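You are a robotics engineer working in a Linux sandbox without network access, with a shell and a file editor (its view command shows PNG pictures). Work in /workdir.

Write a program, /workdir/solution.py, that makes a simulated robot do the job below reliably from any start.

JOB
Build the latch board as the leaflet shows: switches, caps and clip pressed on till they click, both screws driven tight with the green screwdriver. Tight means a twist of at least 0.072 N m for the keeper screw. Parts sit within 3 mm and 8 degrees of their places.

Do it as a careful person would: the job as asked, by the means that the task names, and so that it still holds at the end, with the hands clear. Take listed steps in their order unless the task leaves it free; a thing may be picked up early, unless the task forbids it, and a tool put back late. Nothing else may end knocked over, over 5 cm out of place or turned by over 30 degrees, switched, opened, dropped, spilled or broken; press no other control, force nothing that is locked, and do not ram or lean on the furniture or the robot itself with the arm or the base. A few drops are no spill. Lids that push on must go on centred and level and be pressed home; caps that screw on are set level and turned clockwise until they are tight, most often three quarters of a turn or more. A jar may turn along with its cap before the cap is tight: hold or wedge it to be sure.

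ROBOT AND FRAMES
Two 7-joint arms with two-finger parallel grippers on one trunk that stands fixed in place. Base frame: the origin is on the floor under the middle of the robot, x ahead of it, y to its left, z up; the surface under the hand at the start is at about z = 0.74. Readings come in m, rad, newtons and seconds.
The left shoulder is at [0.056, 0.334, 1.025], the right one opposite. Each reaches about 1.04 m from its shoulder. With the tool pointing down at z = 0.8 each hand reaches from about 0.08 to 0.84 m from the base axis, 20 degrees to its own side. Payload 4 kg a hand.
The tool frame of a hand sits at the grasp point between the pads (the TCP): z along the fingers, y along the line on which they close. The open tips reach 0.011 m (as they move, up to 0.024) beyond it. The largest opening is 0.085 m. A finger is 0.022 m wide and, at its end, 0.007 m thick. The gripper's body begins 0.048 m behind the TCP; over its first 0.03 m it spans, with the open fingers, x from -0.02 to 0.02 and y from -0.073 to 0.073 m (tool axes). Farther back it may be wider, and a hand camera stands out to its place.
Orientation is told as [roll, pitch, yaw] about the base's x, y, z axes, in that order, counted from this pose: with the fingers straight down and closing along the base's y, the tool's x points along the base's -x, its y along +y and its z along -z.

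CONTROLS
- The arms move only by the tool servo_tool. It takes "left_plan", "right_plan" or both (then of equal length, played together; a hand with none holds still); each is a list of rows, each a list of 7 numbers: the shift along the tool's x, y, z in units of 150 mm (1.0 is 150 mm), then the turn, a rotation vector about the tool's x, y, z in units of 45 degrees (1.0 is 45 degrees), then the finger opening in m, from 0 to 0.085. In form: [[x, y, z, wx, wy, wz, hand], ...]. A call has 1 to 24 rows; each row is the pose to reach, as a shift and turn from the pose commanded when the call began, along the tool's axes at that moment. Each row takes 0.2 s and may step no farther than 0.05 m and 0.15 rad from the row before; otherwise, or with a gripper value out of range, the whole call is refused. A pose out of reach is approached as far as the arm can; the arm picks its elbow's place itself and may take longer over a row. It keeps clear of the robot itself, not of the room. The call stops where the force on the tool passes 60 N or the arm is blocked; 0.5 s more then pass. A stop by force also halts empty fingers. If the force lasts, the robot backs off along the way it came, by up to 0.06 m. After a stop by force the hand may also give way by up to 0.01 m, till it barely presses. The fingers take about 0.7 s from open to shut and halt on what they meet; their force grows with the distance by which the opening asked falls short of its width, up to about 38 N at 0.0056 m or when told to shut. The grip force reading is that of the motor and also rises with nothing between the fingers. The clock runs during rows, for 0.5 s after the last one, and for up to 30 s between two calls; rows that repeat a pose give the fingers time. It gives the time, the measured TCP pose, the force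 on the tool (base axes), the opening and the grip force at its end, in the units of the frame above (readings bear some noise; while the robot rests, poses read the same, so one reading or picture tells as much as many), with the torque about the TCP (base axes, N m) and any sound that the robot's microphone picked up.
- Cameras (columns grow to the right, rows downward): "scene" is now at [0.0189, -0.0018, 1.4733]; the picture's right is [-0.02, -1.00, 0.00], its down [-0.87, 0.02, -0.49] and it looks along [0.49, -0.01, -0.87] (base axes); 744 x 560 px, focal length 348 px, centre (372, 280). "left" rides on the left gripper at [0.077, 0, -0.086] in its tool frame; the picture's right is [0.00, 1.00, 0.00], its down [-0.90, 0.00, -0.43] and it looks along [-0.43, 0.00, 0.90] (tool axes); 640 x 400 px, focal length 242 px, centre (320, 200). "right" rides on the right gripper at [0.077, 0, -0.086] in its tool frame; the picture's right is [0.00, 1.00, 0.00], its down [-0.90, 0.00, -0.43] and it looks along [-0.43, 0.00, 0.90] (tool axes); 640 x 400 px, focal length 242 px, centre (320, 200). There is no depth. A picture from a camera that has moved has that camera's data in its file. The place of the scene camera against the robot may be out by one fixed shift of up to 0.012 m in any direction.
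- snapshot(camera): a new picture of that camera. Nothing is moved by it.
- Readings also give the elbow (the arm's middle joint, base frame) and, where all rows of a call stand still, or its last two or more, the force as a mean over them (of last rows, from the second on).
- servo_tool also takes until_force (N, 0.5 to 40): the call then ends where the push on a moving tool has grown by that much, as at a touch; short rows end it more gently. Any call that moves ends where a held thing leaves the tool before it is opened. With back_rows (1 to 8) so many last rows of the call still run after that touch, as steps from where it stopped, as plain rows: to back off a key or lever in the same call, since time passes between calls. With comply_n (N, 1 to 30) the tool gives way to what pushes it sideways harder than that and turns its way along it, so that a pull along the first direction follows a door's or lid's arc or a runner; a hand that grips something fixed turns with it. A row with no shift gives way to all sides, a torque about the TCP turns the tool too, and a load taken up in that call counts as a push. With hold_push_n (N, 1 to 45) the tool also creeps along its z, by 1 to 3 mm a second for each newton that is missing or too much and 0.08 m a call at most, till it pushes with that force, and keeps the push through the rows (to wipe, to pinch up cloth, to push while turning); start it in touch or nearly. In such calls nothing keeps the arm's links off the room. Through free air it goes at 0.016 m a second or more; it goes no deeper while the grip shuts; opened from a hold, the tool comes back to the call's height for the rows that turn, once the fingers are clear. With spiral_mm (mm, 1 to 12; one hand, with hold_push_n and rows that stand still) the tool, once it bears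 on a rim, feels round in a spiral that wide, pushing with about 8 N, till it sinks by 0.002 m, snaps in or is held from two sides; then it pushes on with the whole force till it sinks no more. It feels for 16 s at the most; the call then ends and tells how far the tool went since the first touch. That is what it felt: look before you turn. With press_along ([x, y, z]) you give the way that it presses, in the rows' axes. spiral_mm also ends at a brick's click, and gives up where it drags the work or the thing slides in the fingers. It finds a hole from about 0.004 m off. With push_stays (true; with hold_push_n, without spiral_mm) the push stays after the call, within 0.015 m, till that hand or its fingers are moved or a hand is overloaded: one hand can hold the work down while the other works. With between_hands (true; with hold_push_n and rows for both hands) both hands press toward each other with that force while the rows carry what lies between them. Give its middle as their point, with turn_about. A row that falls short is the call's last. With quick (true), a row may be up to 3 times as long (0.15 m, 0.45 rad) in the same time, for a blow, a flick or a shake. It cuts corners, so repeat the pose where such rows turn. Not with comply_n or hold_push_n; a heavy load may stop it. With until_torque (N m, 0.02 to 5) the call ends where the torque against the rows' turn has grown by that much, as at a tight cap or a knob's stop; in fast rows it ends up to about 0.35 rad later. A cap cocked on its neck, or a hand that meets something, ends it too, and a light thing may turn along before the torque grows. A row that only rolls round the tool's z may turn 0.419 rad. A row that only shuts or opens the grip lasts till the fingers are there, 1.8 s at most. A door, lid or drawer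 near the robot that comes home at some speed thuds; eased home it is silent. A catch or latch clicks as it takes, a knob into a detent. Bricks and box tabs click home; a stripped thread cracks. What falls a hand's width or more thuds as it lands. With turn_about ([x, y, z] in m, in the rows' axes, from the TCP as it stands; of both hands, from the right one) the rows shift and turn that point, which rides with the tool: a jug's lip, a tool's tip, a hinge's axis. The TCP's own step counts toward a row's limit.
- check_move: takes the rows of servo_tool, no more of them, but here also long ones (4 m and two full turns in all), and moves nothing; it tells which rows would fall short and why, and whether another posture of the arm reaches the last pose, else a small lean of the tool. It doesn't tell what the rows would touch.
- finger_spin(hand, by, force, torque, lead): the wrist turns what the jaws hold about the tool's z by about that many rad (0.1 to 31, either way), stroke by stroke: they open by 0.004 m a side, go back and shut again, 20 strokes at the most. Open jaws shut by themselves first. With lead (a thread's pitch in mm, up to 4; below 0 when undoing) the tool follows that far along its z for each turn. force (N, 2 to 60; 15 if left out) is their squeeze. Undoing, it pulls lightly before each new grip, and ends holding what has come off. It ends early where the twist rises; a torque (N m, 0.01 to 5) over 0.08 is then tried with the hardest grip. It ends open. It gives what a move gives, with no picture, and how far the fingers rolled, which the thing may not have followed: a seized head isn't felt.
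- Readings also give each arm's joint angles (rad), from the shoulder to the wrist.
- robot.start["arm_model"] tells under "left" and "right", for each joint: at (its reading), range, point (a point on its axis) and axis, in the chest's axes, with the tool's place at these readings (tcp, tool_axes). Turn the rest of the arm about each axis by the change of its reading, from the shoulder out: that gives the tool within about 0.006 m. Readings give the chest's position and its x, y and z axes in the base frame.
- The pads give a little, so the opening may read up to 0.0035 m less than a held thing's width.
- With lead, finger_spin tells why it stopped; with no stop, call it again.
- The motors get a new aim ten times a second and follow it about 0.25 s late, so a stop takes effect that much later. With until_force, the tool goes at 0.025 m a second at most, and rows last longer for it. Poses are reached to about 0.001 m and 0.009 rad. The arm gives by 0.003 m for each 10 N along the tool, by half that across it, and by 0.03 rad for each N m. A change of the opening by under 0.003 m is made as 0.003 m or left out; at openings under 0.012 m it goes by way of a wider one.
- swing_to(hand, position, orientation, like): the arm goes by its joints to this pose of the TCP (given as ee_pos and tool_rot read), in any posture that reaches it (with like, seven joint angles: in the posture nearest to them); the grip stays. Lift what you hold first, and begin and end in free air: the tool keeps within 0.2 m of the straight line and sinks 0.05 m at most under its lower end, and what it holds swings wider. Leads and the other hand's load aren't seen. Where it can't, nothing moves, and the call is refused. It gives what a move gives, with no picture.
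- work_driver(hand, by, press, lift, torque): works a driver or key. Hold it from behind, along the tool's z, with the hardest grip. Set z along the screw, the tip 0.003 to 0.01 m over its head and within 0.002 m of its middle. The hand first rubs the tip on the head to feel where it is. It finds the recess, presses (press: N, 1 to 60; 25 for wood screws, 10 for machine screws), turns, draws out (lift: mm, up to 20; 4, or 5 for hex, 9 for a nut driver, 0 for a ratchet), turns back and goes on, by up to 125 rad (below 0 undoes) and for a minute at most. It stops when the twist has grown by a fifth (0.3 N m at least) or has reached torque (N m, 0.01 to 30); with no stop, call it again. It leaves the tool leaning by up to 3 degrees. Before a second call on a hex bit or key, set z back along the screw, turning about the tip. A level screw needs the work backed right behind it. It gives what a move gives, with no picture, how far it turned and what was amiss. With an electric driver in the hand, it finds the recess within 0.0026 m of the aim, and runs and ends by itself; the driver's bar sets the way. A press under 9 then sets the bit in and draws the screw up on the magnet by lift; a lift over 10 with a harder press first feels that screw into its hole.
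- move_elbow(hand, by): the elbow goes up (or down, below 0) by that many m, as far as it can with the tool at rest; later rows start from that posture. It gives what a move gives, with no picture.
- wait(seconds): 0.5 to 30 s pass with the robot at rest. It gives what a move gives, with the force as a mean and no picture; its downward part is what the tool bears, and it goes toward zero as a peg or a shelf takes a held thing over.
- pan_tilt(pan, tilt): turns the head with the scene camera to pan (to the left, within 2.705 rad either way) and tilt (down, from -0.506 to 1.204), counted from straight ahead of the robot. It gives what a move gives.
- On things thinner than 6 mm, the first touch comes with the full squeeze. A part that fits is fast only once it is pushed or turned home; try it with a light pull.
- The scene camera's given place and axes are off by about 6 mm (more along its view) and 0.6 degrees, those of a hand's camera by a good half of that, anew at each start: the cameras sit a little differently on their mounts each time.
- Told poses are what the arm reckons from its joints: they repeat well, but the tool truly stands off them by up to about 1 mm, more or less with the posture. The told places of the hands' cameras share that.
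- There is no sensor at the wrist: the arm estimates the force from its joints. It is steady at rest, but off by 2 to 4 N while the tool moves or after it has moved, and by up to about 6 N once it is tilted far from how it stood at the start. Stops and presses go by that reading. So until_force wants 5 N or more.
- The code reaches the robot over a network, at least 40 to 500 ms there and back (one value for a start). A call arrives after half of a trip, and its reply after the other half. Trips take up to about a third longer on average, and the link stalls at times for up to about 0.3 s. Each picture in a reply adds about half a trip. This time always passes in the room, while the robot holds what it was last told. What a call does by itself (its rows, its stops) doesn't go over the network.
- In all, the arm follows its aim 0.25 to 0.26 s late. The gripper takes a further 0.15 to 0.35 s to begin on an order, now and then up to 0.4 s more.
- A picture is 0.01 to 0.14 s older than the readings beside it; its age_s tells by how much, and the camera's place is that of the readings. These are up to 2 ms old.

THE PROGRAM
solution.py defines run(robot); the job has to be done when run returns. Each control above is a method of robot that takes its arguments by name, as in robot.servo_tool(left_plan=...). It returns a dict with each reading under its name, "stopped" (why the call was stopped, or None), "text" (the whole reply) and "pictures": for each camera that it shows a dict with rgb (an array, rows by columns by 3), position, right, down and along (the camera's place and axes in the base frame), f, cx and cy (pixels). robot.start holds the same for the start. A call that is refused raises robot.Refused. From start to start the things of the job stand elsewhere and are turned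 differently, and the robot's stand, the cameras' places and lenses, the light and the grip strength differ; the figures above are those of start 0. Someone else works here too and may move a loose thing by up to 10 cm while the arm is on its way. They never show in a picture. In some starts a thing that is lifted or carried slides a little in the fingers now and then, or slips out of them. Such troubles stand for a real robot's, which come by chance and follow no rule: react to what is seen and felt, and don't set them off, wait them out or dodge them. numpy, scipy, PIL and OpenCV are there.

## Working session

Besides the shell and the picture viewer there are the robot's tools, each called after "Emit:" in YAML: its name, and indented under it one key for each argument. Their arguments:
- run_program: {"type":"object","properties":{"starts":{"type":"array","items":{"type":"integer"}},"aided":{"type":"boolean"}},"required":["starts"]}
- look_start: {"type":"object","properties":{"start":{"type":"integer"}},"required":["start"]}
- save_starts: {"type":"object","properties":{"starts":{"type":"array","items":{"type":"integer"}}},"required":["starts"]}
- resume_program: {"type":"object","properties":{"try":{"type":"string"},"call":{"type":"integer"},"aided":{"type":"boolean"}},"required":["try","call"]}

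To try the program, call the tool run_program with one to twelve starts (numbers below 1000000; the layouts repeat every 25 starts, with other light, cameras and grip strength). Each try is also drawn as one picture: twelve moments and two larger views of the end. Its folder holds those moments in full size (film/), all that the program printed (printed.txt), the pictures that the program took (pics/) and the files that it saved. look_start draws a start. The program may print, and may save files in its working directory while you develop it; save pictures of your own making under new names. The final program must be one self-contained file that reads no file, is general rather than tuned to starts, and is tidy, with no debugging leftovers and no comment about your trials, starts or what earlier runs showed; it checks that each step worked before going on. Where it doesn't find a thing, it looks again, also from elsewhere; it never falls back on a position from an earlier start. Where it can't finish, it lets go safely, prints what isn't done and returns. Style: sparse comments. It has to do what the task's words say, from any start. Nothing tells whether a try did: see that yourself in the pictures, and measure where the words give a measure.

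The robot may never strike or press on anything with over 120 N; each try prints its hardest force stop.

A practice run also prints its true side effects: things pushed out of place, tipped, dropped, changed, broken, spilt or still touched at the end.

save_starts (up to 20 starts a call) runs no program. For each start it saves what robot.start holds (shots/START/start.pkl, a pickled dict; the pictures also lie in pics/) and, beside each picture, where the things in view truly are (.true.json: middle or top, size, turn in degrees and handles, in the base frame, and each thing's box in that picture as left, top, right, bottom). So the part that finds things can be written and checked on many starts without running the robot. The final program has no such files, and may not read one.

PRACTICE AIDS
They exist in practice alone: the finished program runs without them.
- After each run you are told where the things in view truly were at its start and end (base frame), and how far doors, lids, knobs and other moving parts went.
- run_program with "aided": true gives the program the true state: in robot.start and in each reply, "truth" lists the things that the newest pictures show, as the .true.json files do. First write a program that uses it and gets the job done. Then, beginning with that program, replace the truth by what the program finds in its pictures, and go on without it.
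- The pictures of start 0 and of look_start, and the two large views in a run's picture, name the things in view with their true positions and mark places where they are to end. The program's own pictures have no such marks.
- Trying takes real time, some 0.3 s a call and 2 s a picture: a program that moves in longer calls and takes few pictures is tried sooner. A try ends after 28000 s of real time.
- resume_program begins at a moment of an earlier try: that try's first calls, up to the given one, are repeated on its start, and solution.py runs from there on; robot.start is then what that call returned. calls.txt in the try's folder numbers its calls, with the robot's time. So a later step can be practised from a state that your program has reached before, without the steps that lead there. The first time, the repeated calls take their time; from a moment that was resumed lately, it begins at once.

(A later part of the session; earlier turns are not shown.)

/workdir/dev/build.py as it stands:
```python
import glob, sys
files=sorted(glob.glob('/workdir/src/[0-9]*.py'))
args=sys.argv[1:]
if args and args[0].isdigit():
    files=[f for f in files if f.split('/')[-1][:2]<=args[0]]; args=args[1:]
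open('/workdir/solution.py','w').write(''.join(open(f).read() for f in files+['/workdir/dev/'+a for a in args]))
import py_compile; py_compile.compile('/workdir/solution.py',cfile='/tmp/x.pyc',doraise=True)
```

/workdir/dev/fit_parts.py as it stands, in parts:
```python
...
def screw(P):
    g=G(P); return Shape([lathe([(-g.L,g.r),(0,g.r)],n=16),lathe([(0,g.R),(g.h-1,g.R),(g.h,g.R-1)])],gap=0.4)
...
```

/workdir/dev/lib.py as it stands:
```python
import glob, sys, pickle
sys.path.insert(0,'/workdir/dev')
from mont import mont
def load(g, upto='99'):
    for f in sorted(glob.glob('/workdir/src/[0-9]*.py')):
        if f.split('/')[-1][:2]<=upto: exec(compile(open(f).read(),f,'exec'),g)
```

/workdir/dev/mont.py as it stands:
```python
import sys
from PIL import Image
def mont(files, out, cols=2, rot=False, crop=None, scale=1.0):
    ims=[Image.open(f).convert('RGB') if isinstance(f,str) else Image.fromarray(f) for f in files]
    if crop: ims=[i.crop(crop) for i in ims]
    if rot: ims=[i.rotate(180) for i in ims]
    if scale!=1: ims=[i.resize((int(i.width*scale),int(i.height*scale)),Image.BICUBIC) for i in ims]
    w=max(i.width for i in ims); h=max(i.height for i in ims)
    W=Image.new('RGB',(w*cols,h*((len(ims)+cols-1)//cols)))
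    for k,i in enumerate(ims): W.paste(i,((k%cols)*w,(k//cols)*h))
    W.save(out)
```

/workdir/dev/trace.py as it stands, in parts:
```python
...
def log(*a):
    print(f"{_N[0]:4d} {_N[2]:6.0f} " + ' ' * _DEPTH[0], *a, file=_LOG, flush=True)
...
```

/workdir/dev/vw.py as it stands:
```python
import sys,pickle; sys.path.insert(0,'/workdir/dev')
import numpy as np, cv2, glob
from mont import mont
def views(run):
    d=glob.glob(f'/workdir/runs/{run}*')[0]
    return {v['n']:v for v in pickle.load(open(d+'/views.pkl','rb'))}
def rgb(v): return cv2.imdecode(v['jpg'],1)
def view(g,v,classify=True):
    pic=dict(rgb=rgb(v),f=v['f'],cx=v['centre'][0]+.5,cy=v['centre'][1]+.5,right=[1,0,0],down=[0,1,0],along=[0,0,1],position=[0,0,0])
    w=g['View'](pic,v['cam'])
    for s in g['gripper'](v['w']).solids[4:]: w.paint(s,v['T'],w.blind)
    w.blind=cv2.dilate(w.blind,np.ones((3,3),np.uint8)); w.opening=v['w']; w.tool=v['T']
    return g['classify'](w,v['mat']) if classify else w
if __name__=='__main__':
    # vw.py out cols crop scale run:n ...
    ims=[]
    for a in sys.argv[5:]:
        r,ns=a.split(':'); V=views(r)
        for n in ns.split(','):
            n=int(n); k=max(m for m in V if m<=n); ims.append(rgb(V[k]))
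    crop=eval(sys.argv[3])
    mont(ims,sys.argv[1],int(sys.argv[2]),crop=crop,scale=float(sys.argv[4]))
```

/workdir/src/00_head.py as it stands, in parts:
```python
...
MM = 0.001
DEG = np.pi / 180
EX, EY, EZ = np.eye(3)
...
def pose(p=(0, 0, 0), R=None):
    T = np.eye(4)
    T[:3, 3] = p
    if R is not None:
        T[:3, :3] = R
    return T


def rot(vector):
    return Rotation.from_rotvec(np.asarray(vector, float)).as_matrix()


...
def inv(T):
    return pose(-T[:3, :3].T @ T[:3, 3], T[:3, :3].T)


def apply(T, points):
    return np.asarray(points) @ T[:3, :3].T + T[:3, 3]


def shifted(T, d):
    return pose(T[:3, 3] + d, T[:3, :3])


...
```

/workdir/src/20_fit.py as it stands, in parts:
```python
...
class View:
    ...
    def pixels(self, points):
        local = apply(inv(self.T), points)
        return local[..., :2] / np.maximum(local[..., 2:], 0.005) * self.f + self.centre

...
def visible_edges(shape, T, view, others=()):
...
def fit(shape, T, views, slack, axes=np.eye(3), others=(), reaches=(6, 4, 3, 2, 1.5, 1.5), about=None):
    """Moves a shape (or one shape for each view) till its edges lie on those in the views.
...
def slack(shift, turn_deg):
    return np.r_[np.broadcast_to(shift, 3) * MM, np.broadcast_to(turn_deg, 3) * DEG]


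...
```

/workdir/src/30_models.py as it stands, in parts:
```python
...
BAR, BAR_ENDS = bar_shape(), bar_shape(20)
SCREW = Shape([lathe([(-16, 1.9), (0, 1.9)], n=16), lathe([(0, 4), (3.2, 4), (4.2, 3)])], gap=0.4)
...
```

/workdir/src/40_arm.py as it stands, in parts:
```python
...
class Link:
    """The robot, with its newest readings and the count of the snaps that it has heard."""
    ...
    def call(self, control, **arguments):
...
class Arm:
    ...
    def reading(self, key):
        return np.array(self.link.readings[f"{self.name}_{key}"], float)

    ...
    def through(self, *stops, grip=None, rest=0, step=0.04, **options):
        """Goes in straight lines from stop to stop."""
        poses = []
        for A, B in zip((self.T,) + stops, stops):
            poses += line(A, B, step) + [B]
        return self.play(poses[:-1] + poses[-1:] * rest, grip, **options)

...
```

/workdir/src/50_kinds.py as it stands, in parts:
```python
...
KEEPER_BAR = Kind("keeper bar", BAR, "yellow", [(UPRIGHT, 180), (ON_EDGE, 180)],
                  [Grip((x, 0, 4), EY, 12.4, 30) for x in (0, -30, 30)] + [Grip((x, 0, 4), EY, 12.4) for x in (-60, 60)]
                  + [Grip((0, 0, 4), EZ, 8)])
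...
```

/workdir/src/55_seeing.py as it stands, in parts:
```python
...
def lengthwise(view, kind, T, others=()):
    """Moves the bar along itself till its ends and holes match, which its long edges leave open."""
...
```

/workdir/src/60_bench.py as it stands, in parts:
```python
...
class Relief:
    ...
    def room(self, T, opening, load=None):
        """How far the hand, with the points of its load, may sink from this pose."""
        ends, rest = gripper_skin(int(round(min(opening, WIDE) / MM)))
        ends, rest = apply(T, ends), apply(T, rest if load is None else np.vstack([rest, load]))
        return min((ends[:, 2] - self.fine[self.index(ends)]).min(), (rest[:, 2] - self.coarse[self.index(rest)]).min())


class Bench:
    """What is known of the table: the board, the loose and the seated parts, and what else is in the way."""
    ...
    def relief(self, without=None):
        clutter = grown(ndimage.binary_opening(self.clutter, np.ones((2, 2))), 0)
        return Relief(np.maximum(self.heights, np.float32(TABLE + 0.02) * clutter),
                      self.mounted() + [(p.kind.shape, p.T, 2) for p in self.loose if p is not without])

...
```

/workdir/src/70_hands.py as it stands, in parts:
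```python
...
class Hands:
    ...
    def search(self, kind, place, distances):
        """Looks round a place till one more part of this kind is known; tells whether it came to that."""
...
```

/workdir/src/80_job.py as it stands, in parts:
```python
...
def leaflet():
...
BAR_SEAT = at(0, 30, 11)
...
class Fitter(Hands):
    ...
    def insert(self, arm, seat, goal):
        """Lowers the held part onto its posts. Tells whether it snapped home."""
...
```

```bash
cd /workdir; cat > /tmp/t7.py <<'E'
import sys; sys.path.insert(0,'/workdir/dev')
from lib import *; load(globals())
from vw import *
import re
np.set_printoptions(precision=1,suppress=True,linewidth=200); ims=[]
for run in ('024_start1','024_start7','024_start4'):
    V=views(run); L=open(f'runs/{run}/log.txt').read().split('\n')
    for i,l in enumerate(L):
        m=re.search(r' thread_bar  . <screw (\S+),30> pic(\d+)',l)
        if not m: continue
        n=int(m.group(2)); v=V[n]; w=view(globals(),v); nb=V[min(k for k in V if k>n)]['board']
        tr=[t for t in v['truth'] if 'keeper bar' in t['name']]; ok='!!' not in ''.join(x for x in L[i:i+12] if 'thread_bar' in x)
        board=nb; mouth=apply(board,np.array([float(m.group(1)),30,19])*MM); screw=[(SCREW,v['T']@v['load'][1])]
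        b0,f=fit(BAR,board@BAR_SEAT,[w],slack([2,2,.2],[.05,.05,1]),about=mouth,others=screw,reaches=(10,8,6,4,3,2,1.5)); b1=lengthwise(w,KEEPER_BAR,b0,screw)
        A=[(apply(b@inv(board@BAR_SEAT),mouth)-mouth)[:2]*1000 for b in (b0,b1)]
        print(run,n,ok,*A,round(f,2),'true bar',tr and (np.array(tr[0]['centre'])-(board@BAR_SEAT)[:3,3])[:2]*1000,tr and tr[0]['yaw'],'|',L[i-3].split('hand')[-1],L[i-2].split('found')[-1])
        if not ok:
            im=rgb(v).copy(); im=cv2.resize(im,None,fx=3,fy=3,interpolation=cv2.INTER_CUBIC)
            for sh,T,c in ((BAR,b1,(255,0,0)),(SCREW,screw[0][1],(0,255,255))):
                for u in w.pixels(apply(T,sh.points[visible_edges(sh,T,w)]))[::2]: cv2.circle(im,tuple(int(k) for k in u*3+1),1,c,-1)
            ims.append(im[330:930,760:1160])
mont(ims,'/tmp/a.png',3)
E
OMP_NUM_THREADS=1 python /tmp/t7.py | cut -c1-230
```

```text
024_start1 286 False [-0.2  0.1] [-0.2  0.2] 0.69 true bar [-0.7  0.3] -90.0 |  [ 0.7 -0.  -0.7] tilt 1  0.2 d[ 0.3  0.2 -0. ] r[-0.   0.3 -0.6]
024_start1 318 True [ 0.8 -2.3] [ 0.8 -2.3] 0.72 true bar [ 0.7 -2.4] -90.0 |  [ 0.4 -0.3  0. ] tilt 0  0.2 d[ 0.2 -0.3 -0. ] r[-0.  -0.3 -0.9]
024_start1 430 True [1.5 0.8] [1.9 0.8] 0.64 true bar [0.8 1. ] -89.0 |  [ 0.8  0.  -0.2] tilt 2  0.3 d[ 0.4  0.1 -0. ] r[-0.   0.4 -0.1]
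024_start7 319 False [0.  0.5] [0.  0.5] 0.66 true bar [-0.3  0.7] 90.0 |  [ 0.5 -0.3 -0.7] tilt 0  0.3 d[-0.4 -0.5 -0. ] r[0.  0.2 0. ]
024_start7 351 True [ 0.7 -0.3] [ 0.7 -0.3] 0.57 true bar [0.3 0.7] 90.0 |  [ 0.6  0.2 -1.5] tilt 2  0.9 d[-1.1  0.2 -0. ] r[0.  0.2 0.1]
024_start7 370 True [-0.2  0.1] [-0.2  0.1] 0.72 true bar [ 0.  -0.7] 90.0 |  [-0.1  0.2 -0.7] tilt 2  0.3 d[ 0.3  0.3 -0. ] r[-0.   0.1 -1.4]
024_start4 315 False [2.  0.6] [2.  0.7] 0.71 true bar [1.2 0.9] -90.0 |  [ 1.2  0.3 -0.6] tilt 0  1.3 d[ 1.8  0.1 -0.2] r[-0.   0.3 -0.4]
024_start4 347 True [-0.4 -0. ] [-0.4 -0. ] 0.72 true bar [-0.2 -0.5] -90.0 |  [ 0.9 -0.3 -1. ] tilt 0  0.3 d[-0.4  0.3 -0. ] r[0.  0.2 0.2]
024_start4 386 True [-0.7  0.7] [-0.7  0.7] 0.71 true bar [-1.1  0.4] -90.0 |  [ 1.3 -0.7 -1.6] tilt 2  0.7 d[-0.9  0.  -0.1] r[-0.   0.2 -0.5]
```

View /tmp/a.png

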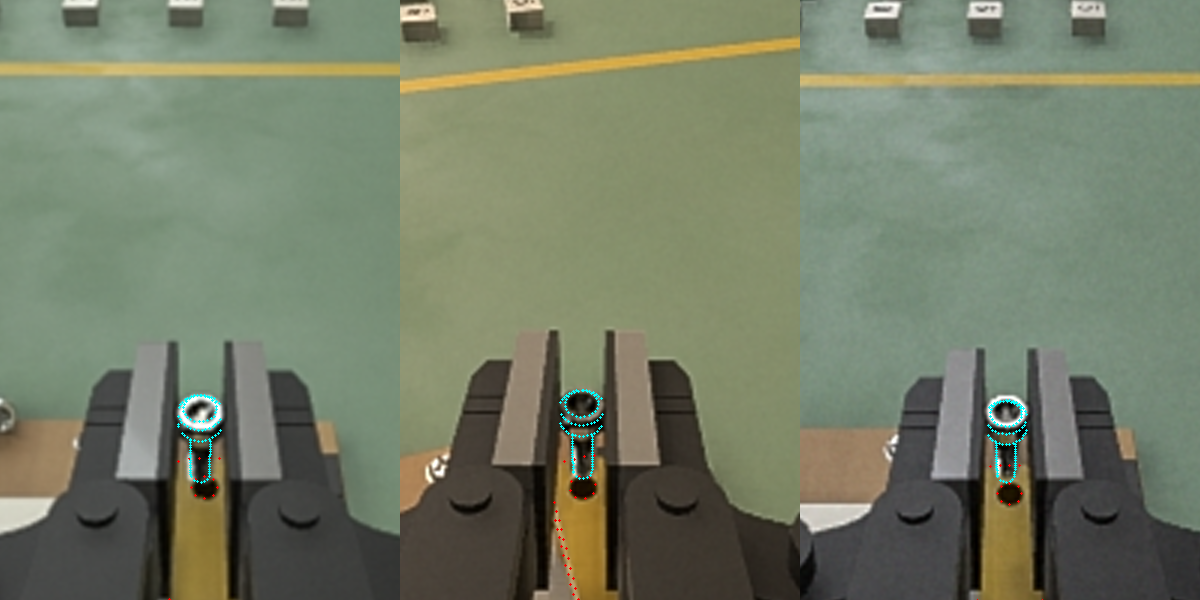

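```bash
cd /workdir; cat > /tmp/t8.py <<'E'
import sys; sys.path.insert(0,'/workdir/dev')
from lib import *; load(globals())
from vw import *
import re
np.set_printoptions(precision=1,suppress=True,linewidth=200); ims=[]
for run in ('024_start1','024_start7','024_start4','021_start0','021_start6','020_start2','020_start3','020_start5'):
    V=views(run); L=open(f'runs/{run}/log.txt').read().split('\n')
    for i,l in enumerate(L):
        m=re.search(r' thread_bar  . <screw (\S+),30> pic(\d+) \[(.*?)\]\[(.*?)\]',l)
        if not m: continue
        n=int(m.group(2)); v=V[n]; ok='!!' not in ''.join(x for x in L[i:i+12] if 'thread_bar' in x)
        zs=[]
        for x in L[i+1:i+11]:
            q=re.search(r"5\} \[(.*?)\]",x)
            if not q: break
            zs.append(float(q.group(1).split()[2]))
        T=pose(np.array(m.group(3).split(),float)*MM,rot(np.array(m.group(4).split(),float)*DEG))
        b=Bench(); b.board=b.fixture=v['board']; b.seated=[(s.kind.shape,s.local) for s in leaflet()[:-2]]
        print(run,n,ok,m.group(1),'lean',round(np.arccos(-T[2,2])/DEG),'heading',round(np.arctan2(T[1,2],T[0,2])/DEG),'room',round(b.relief().room(T,0.009)*1000,1),'held',v['load'][1][:3,3]*1000,np.array(zs)-T[2,3]*1000)
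E
OMP_NUM_THREADS=1 python /tmp/t8.py | cut -c1-230
```

```text
024_start1 286 False -94 lean 75 heading 90 room -0.2 held [-7.9 -0.  23.1] [10.4 10.4 10.8 10.  10.  10.7  9.6 10.5 10.2]
024_start1 318 True -94 lean 80 heading -90 room 1.4 held [-8.3 -0.  21.3] [5.8]
024_start1 430 True 94 lean 80 heading 90 room 1.5 held [-8.4 -0.  21.5] [4.5]
024_start7 319 False -94 lean 75 heading 75 room 3.0 held [-9.   0.  23.1] [8.5 8.9 9.9 9.4 8.  9.7 8.9 9.6 9.8]
024_start7 351 True -94 lean 79 heading -75 room 2.4 held [-8.1 -0.  21.4] [5.1]
024_start7 370 True 94 lean 80 heading 90 room 1.0 held [-8.3  0.  21.2] [4.5]
024_start4 315 False -94 lean 75 heading 90 room -1.1 held [-8.3 -0.  23. ] [11.3 11.3 12.7 11.4 11.4 11.6 12.  11.6 12.1]
024_start4 347 True -94 lean 80 heading -90 room 2.9 held [-9.2  0.  21.4] [5.4]
024_start4 386 True 94 lean 80 heading 90 room 1.9 held [-7.9  0.  21.4] [4.9]
021_start0 322 True -94 lean 80 heading -90 room 1.6 held [-8.2 -0.  21.7] [5.4]
021_start0 340 True 94 lean 80 heading 90 room 1.3 held [-8.4  0.  21.1] [4.5]
021_start6 292 True -94 lean 80 heading -90 room 2.9 held [-8.3  0.  21.6] [4.9]
021_start6 310 True 94 lean 80 heading 90 room 2.2 held [-8.3 -0.  21.4] [5.2]
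```

```bash
cd /workdir; cat > dev/y2.py <<'E'


def run(robot):
    np.set_printoptions(precision=1,suppress=True)
    link=Link(robot); a=Arm(link,'right'); a.grip=0.0
    P=pose(np.array([674.1,-55.4,787.2])*MM,rot(np.array([-80.5,-79.9,-60.6])*DEG))
    def st(tag,r=None):
        link.call('snapshot',camera='right')
        b=[(x['name'][7:],x['centre'],x['tilt']) for x in link.readings['truth'] if 'keeper' in x['name'] and x['centre'][2]>0.755]
        print(tag,(a.T[:3,3]-P[:3,3])*1000,'F',a.reading('wrist_force'),b,r and r['stopped'] and r['stopped'][:12])
    a.through(shifted(P,EZ*0.014),rest=2); st('over')
    for z in (0.011,0.009,0.007,0.005):
        r=a.through(shifted(P,EZ*z),step=MM,rest=2); st(z,r)
E
python dev/build.py y2.py
```

```text
(no output)
```

Emit:
resume_program:
  try: "024_start1"
  call: 286
  aided: true

```text
start 1: the program ran to its end; ended at 496 s after 10 calls; force stops 0; side effects: lb keeper is still touched; lb screw0 is still touched; picture: runs/025_start1/film.png
truly, at the start (base frame, m): cam lever middle [0.562, 0.176, 0.744], turned 80.0 degrees; cam lever middle [0.64, 0.053, 0.744], turned -19.0 degrees; latch slide middle [0.514, 0.029, 0.744], turned -158.0 degrees; return spring middle [0.647, -0.424, 0.745], turned 148.0 degrees; keeper bar middle [0.765, -0.359, 0.744], turned -68.0 degrees; black microswitch middle [0.777, 0.029, 0.745], turned -101.0 degrees; red microswitch middle [0.512, -0.097, 0.745], turned -133.0 degrees; grey microswitch middle [0.429, 0.17, 0.745], turned -59.0 degrees; push cap middle [0.687, 0.068, 0.745], turned 89.0 degrees; push cap middle [0.753, -0.138, 0.745], turned 103.0 degrees; push cap middle [0.783, -0.089, 0.745], turned 148.0 degrees; push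 cap middle [0.552, -0.327, 0.745], turned -173.0 degrees; wire clip middle [0.734, 0.085, 0.747], turned -88.0 degrees; keeper screw middle [0.717, -0.385, 0.743], turned -101.0 degrees; keeper screw middle [0.618, 0.003, 0.747], turned 83.0 degrees; green screwdriver middle [0.476, -0.252, 0.755], turned 96.0 degrees
truly, at the end (base frame, m): cam lever middle [0.648, -0.141, 0.754], turned -92.0 degrees; cam lever middle [0.647, -0.081, 0.754], turned -90.0 degrees; latch slide middle [0.604, -0.129, 0.754], turned -90.0 degrees; return spring middle [0.614, -0.213, 0.755], turned 90.0 degrees; keeper bar middle [0.673, -0.129, 0.765], turned -90.0 degrees; black microswitch middle [0.672, -0.075, 0.755], turned -90.0 degrees; red microswitch middle [0.672, -0.133, 0.755], turned -90.0 degrees; grey microswitch middle [0.672, -0.191, 0.755], turned -90.0 degrees; push cap middle [0.613, -0.085, 0.765], turned 142.0 degrees; push cap middle [0.643, -0.093, 0.765], turned 24.0 degrees; push cap middle [0.643, -0.153, 0.765], turned -133.0 degrees; push cap middle [0.613, -0.165, 0.765], turned -15.0 degrees; wire clip middle [0.643, -0.201, 0.759], turned -90.0 degrees; keeper screw middle [0.674, -0.037, 0.777], turned -105.0 degrees; keeper screw middle [0.618, 0.003, 0.747], turned 83.0 degrees; latch board middle [0.645, -0.129, 0.756], turned -90.0 degrees
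over [-0.5  0.  14.3] F [ 2.7 -0.9 -0.9] [('bar', [0.674, -0.129, 0.765], 0), ('screw', [0.673, -0.036, 0.783], 1)] None
0.011 [ 0.5  0.1 10.8] F [ 1.7 -0.5 -0.3] [('bar', [0.674, -0.129, 0.765], 0), ('screw', [0.674, -0.036, 0.779], 1)] None
0.009 [ 0.2  0.  10.6] F [ 3.2 -0.9  4.4] [('bar', [0.673, -0.129, 0.765], 0), ('screw', [0.674, -0.036, 0.779], 1)] None
0.007 [ 0.2 -0.6  9.6] F [ 2.2 -0.5  7.8] [('bar', [0.673, -0.13, 0.765], 0), ('screw', [0.674, -0.037, 0.778], 1)] None
0.005 [ 0.6 -0.4  9.3] F [ 0.6 -2.6 14. ] [('bar', [0.673, -0.129, 0.765], 0), ('screw', [0.674, -0.037, 0.777], 1)] None
```

```bash
cd /workdir && wc -l src/*.py && cat src/00_head.py src/10_shapes.py src/20_fit.py
```

```text
   60 src/00_head.py
  144 src/10_shapes.py
  125 src/20_fit.py
  120 src/30_models.py
  188 src/40_arm.py
   60 src/50_kinds.py
  182 src/55_seeing.py
  151 src/60_bench.py
  166 src/65_plan.py
  292 src/70_hands.py
  176 src/80_job.py
  211 src/90_driver.py
 1875 total
"""Builds the latch board: finds the parts, seats them in the leaflet's order and drives the two screws."""
import contextlib
import functools
import itertools

import cv2
import numpy as np
from scipy import ndimage
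from scipy.spatial.transform import Rotation

MM = 0.001
DEG = np.pi / 180
EX, EY, EZ = np.eye(3)


# ---------------------------------------------------------------- poses (4 x 4 matrices)

def pose(p=(0, 0, 0), R=None):
    T = np.eye(4)
    T[:3, 3] = p
    if R is not None:
        T[:3, :3] = R
    return T


def rot(vector):
    return Rotation.from_rotvec(np.asarray(vector, float)).as_matrix()


def rotvec(R):
    return Rotation.from_matrix(R[:3, :3]).as_rotvec()


def turn(axis, angle):
    return pose(R=rot(np.asarray(axis, float) * angle))


def inv(T):
    return pose(-T[:3, :3].T @ T[:3, 3], T[:3, :3].T)


def apply(T, points):
    return np.asarray(points) @ T[:3, :3].T + T[:3, 3]


def shifted(T, d):
    return pose(T[:3, 3] + d, T[:3, :3])


def unit(v):
    v = np.asarray(v, float)
    return v / np.maximum(np.linalg.norm(v, axis=-1, keepdims=True), 1e-12)


def wrap(angle):
    return (angle + np.pi) % (2 * np.pi) - np.pi


def dist(a, b):
    return float(np.linalg.norm(np.asarray(a) - b))


# ---------------------------------------------------------------- shapes (given in mm)

class Solid:
    """A convex body made of stacked rings of corners."""

    def __init__(self, rings, edges=True):
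        self.rings = np.asarray(rings, float) * MM
        self.drawn = edges
        self.corners = self.rings.reshape(-1, 3)
        a, b = self.rings[:-1], self.rings[1:]
        self.sides = unit(np.cross(np.roll(b, -1, 1) - a, b - np.roll(a, -1, 1)))
        self.axis = unit(np.cross(self.rings[0, 1] - self.rings[0, 0], self.rings[0, 2] - self.rings[0, 1]))
        self.normals = np.vstack([self.sides.reshape(-1, 3), -self.axis, self.axis])
        self.offsets = (self.corners @ self.normals.T).max(0)

    def moved(self, T):
        return Solid(apply(T, self.rings) / MM, self.drawn)

    def depth(self, points):
        return (self.offsets - points @ self.normals.T).min(-1)

    def hides(self, eye, points):
        miss = np.linalg.norm(np.cross(unit(points - eye), self.corners.mean(0) - eye), axis=1).min()
        if miss > np.linalg.norm(np.ptp(self.corners, axis=0)) or self.depth(eye) > 0:
            return np.zeros(len(points), bool)
        rate = (points - eye) @ self.normals.T
        rate[np.abs(rate) < 1e-12] = 1e-12
        t = (self.offsets - self.normals @ eye) / rate
        return np.maximum(np.where(rate < 0, t, 0).max(1), 0) < np.minimum(np.where(rate > 0, t, 1).min(1), 1)

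    def skin(self, gap):
        """Points all over its surface."""
        ends = np.broadcast_to(self.rings.mean(1, keepdims=True), self.rings.shape)
        rings, points = [ends[0], *self.rings, ends[-1]], []
        for a, b in zip(rings, rings[1:]):
            for ring in np.linspace(a, b, int(np.linalg.norm(b - a, axis=1).max() / gap) + 2):
                points += [np.linspace(p, q, int(dist(p, q) / gap) + 1, False) for p, q in zip(ring, np.roll(ring, -1, 0))]
        return np.vstack(points)

    def edges(self):
        k, n = self.rings.shape[:2]
        for i, j in itertools.product(range(k), range(n)):
            yield (self.rings[i, j], self.rings[i, (j + 1) % n],
                   self.sides[i - 1, j] if i else -self.axis, self.sides[i, j] if i < k - 1 else self.axis)
            if i < k - 1:
                yield self.rings[i, j], self.rings[i + 1, j], self.sides[i, j - 1], self.sides[i, j]


def oval(x, y, r, n=24):
    a = 2 * np.pi * (np.arange(n) + 0.5) / n
    return np.c_[x + r * np.cos(a), y + r * np.sin(a)]


def rect(x0, x1, y0, y1, r=0):
    corners = [(x1 - r, y1 - r), (x0 + r, y1 - r), (x0 + r, y0 + r), (x1 - r, y0 + r)]
    if not r:
        return np.array(corners, float)
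    return np.array([(x + r * np.cos(a), y + r * np.sin(a)) for k, (x, y) in enumerate(corners)
                     for a in (k + np.arange(4) / 3) * np.pi / 2])


def level(outline, z):
    return np.c_[outline, np.full(len(outline), z)]


def prism(outline, z0, z1, edges=True):
    return Solid([level(outline, z0), level(outline, z1)], edges)


def box(x0, x1, y0, y1, z0, z1, edges=True):
    return prism(rect(x0, x1, y0, y1), z0, z1, edges)


def lathe(profile, x=0, y=0, n=24):
    return Solid([level(oval(x, y, r, n), z) for z, r in profile])


def spread(a, b, gap):
    n = max(1, int(round(dist(a, b) / gap)))
    return a + np.outer((np.arange(n) + 0.5) / n, b - a), np.tile(unit(b - a), (n, 1))


class Shape:
    """Solids, plus marks: (loop, facing) for the rims of holes and for printed lines."""

    def __init__(self, solids, marks=(), gap=1.0):
        self.solids = solids
        self.corners = np.vstack([s.corners for s in solids])
        self.ends = np.cumsum([len(s.corners) for s in solids[:-1]], dtype=int)
        rows = []
        for solid in (s for s in solids if s.drawn):
            for a, b, n1, n2 in solid.edges():
                if n1 @ n2 < 0.9999:
                    p, t = spread(a, b, gap * MM)
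                    rows.append(np.hstack([p, t, np.tile([*n1, *n2, solids.index(solid)], (len(p), 1))]))
        rows = np.vstack(rows)
        p, n1, n2 = rows[:, :3], rows[:, 6:9], rows[:, 9:12]
        sharp = np.sum(n1 * n2, 1) < 0.75
        buried = 0
        for step in (n1 + n2, n1 - n2, n2 - n1):
            probe = p + 0.15 * MM * unit(np.where(sharp[:, None], step, n1 + n2))
            buried = buried + np.any([(s.depth(probe) > 0) & (rows[:, 12] != k) for k, s in enumerate(solids)], 0)
        rows = np.c_[rows[:, :12], sharp][buried % 2 == 0]
        lines = [rows]
        for loop, facing in marks:
            for a, b in zip(loop * MM, np.roll(loop, -1, 0) * MM):
                p, t = spread(a, b, gap * MM)
                lines.append(np.hstack([p, t, np.tile([*facing, *facing, 1], (len(p), 1))]))
        rows = np.vstack(lines)
        self.points, self.along, self.n1, self.n2 = (rows[:, k:k + 3] for k in (0, 3, 6, 9))
        self.sharp = rows[:, 12] > 0

    def only(self, keep):
        for name in ("points", "along", "n1", "n2", "sharp"):
            setattr(self, name, getattr(self, name)[keep])
        return self

    def depth(self, points):
        return np.max([s.depth(points) for s in self.solids], 0)

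    def hides(self, eye, points):
        points = points + 0.25 * MM * unit(eye - points)
        return np.any([s.hides(eye, points) for s in self.solids], 0)

    def outline(self, eye):
        """Indices of the edge points that show from this place."""
        view = unit(eye - self.points)
        f1, f2 = np.sum(view * self.n1, 1), np.sum(view * self.n2, 1)
        index = np.flatnonzero(((f1 > 0) != (f2 > 0)) | (self.sharp & (np.minimum(f1, f2) > 0)))
        lifted = self.points[index] + 0.05 * MM * unit(self.n1[index] + self.n2[index])
        return index[~self.hides(eye, lifted)] if len(index) else index


class Lines:
    """Edges that always show."""

    def __init__(self, lines):
        self.points, self.along = (np.vstack(k) for k in zip(*(spread(a * MM, b * MM, 0.5 * MM) for a, b in lines)))
        self.corners = self.points

    def outline(self, eye):
        return np.arange(len(self.points))


# ---------------------------------------------------------------- pictures and model fitting

class View:
    """A picture with its camera's pose. `blind` masks the pixels that the robot covers."""

    def __init__(self, picture, T=None):
        axes = np.array([picture[k] for k in ("right", "down", "along")], float).T
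        self.T = pose(picture["position"], Rotation.from_matrix(axes).as_matrix()) if T is None else T
        self.f, self.centre = picture["f"], np.array([picture["cx"], picture["cy"]]) - 0.5
        self.rgb = np.asarray(picture["rgb"], np.float32)[..., :3]
        self.blind = np.zeros(self.rgb.shape[:2], np.uint8)
        smooth = cv2.GaussianBlur(self.rgb, (0, 0), 0.6)
        self.slopes = [cv2.Sobel(smooth, -1, *d, ksize=3, scale=1 / 8) for d in ((1, 0), (0, 1))]
        self.grain = max(float(np.median(np.linalg.norm(self.slopes[0], axis=2))), 0.3)

    @property
    def eye(self):
        return self.T[:3, 3]

    def seen_from(self, frame):
        self.T = inv(frame) @ self.T
        return self

    def pixels(self, points):
        local = apply(inv(self.T), points)
        return local[..., :2] / np.maximum(local[..., 2:], 0.005) * self.f + self.centre

    def ground(self, uv, z):
        uv = np.asarray(uv, float)
        rays = np.concatenate([(uv - self.centre) / self.f, np.ones_like(uv[..., :1])], -1) @ self.T[:3, :3].T
        return self.eye + rays * (z - self.eye[2]) / np.minimum(rays[..., 2:], -1e-3)

    def shows(self, uv):
        h, w = self.blind.shape
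        u, v = np.rint(np.clip(uv[..., 0], 0, w - 1)).astype(int), np.rint(np.clip(uv[..., 1], 0, h - 1)).astype(int)
        return (u > 1) & (u < w - 2) & (v > 1) & (v < h - 2) & (self.blind[v, u] == 0)

    def paint(self, solid, T, canvas):
        uv = np.clip(self.pixels(apply(T, solid.corners)), -4000, 4000)
        cv2.fillConvexPoly(canvas, cv2.convexHull(np.rint(uv * 16).astype(np.int32)), 1, cv2.LINE_8, 4)

    def cover(self, shape, T):
        """The shape's silhouette."""
        canvas = np.zeros(self.blind.shape, np.uint8)
        for solid in shape.solids:
            self.paint(solid, T, canvas)
        return canvas

    def edge_near(self, uv, normal, reach):
        """How far along each normal the nearest clear edge lies, and how clear it is (0 to 1)."""
        steps = np.arange(-reach - 0.5, reach + 0.75, 0.5)
        at = (uv[:, None] + steps[:, None] * normal[:, None]).astype(np.float32)
        gx, gy = (cv2.remap(s, at[..., 0], at[..., 1], cv2.INTER_LINEAR) for s in self.slopes)
        nx, ny = normal[:, 0, None, None], normal[:, 1, None, None]
        across, aslant = np.linalg.norm(gx * nx + gy * ny, axis=2), np.linalg.norm(gx * ny - gy * nx, axis=2)
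        left, mid, right = across[:, :-2], across[:, 1:-1], across[:, 2:]
        clear = np.clip(mid - aslant[:, 1:-1] - 1.5 * self.grain, 0, None)
        clear = clear / (clear + 4 * self.grain) * ((mid >= left) & (mid > right))
        k = np.arange(len(uv)), np.argmax(clear * np.exp(-0.5 * (steps[1:-1] / reach) ** 2), 1)
        fine = 0.25 * (right[k] - left[k]) / np.maximum(2 * mid[k] - left[k] - right[k], 1e-6)
        return steps[1:-1][k[1]] + np.clip(fine, -0.5, 0.5), clear[k]


def visible_edges(shape, T, view, others=()):
    index = shape.outline(apply(inv(T), view.eye))
    points = apply(T, shape.points[index])
    keep = view.shows(view.pixels(points))
    for other, where in others:
        if keep.any():
            keep[keep] = ~other.hides(apply(inv(where), view.eye), apply(inv(where), points[keep]))
    return index[keep]


def edge_terms(shape, T, view, index, reach):
    """Misfit (px) and weight of each edge point, and how a shift of the point changes the misfit."""
    points = apply(T, shape.points[index])
    uv = view.pixels(points)
    way = view.pixels(points + 0.1 * MM * shape.along[index] @ T[:3, :3].T) - uv
    normal = unit(way[:, ::-1] * [1, -1])
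    offset, clear = view.edge_near(uv, normal, reach)
    depth = (points - view.eye) @ view.T[:3, 2]
    pull = np.c_[normal * view.f, -np.sum(normal * (uv - view.centre), 1)] / depth[:, None] @ view.T[:3, :3].T
    return points, offset, clear, pull, np.minimum(np.linalg.norm(way, axis=1) * 10, 2)


def fit(shape, T, views, slack, axes=np.eye(3), others=(), reaches=(6, 4, 3, 2, 1.5, 1.5), about=None):
    """Moves a shape (or one shape for each view) till its edges lie on those in the views.

    slack: how far it may go along (m) and turn about (rad) the given axes. Returns the pose and the
    share of its edges that were found.
    """
    start, state, found = T, np.zeros(6), 0.0
    shapes = shape if isinstance(shape, list) else [shape] * len(views)
    about = apply(T, shapes[0].corners.mean(0)) if about is None else about
    for k, reach in enumerate(reaches):
        if k % 2 == 0:
            shown = [visible_edges(s, T, view, others) for s, view in zip(shapes, views)]
        terms = [edge_terms(s, T, view, index, reach) for s, view, index in zip(shapes, views, shown) if len(index)]
        if not terms:
            return start, 0.0
        points, offset, clear, pull, length = (np.concatenate(t) for t in zip(*terms))
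        J = np.c_[pull @ axes, np.cross(points - about, pull) @ axes] * slack
        step = np.zeros(6)
        for _ in range(4):
            weight = clear * length / (1 + ((offset - J @ step) / (0.3 * reach)) ** 2) ** 2
            step = np.linalg.solve((J.T * weight) @ J + np.eye(6), (J.T * weight) @ offset - state)
        state += step
        shift, spin = axes @ (state * slack)[:3], axes @ (state * slack)[3:]
        T = pose(about + shift, rot(spin)) @ pose(-about) @ start
        found = float(np.average(clear * np.exp(-0.5 * ((offset - J @ step) / 0.7) ** 2), weights=length))
    return T, found


def slack(shift, turn_deg):
    return np.r_[np.broadcast_to(shift, 3) * MM, np.broadcast_to(turn_deg, 3) * DEG]


def fit_from(steps, shape, T, views, slack, axes, sight, others=()):
    """A fit from this pose, unless one from a step (mm) aside is clearly better and lies off the line of sight."""
    first, *rest = [fit(shape, shifted(T, axes @ step * MM), views, slack, axes, others, (4, 3, 2, 2, 1.5))
                    for step in np.vstack([[0, 0, 0], steps])]
    return max([first] + [(P, found) for P, found in rest if found > first[1] + 0.05
                          and np.linalg.norm(np.cross((P - first[0])[:3, 3], sight)) > MM], key=lambda f: f[1])
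```

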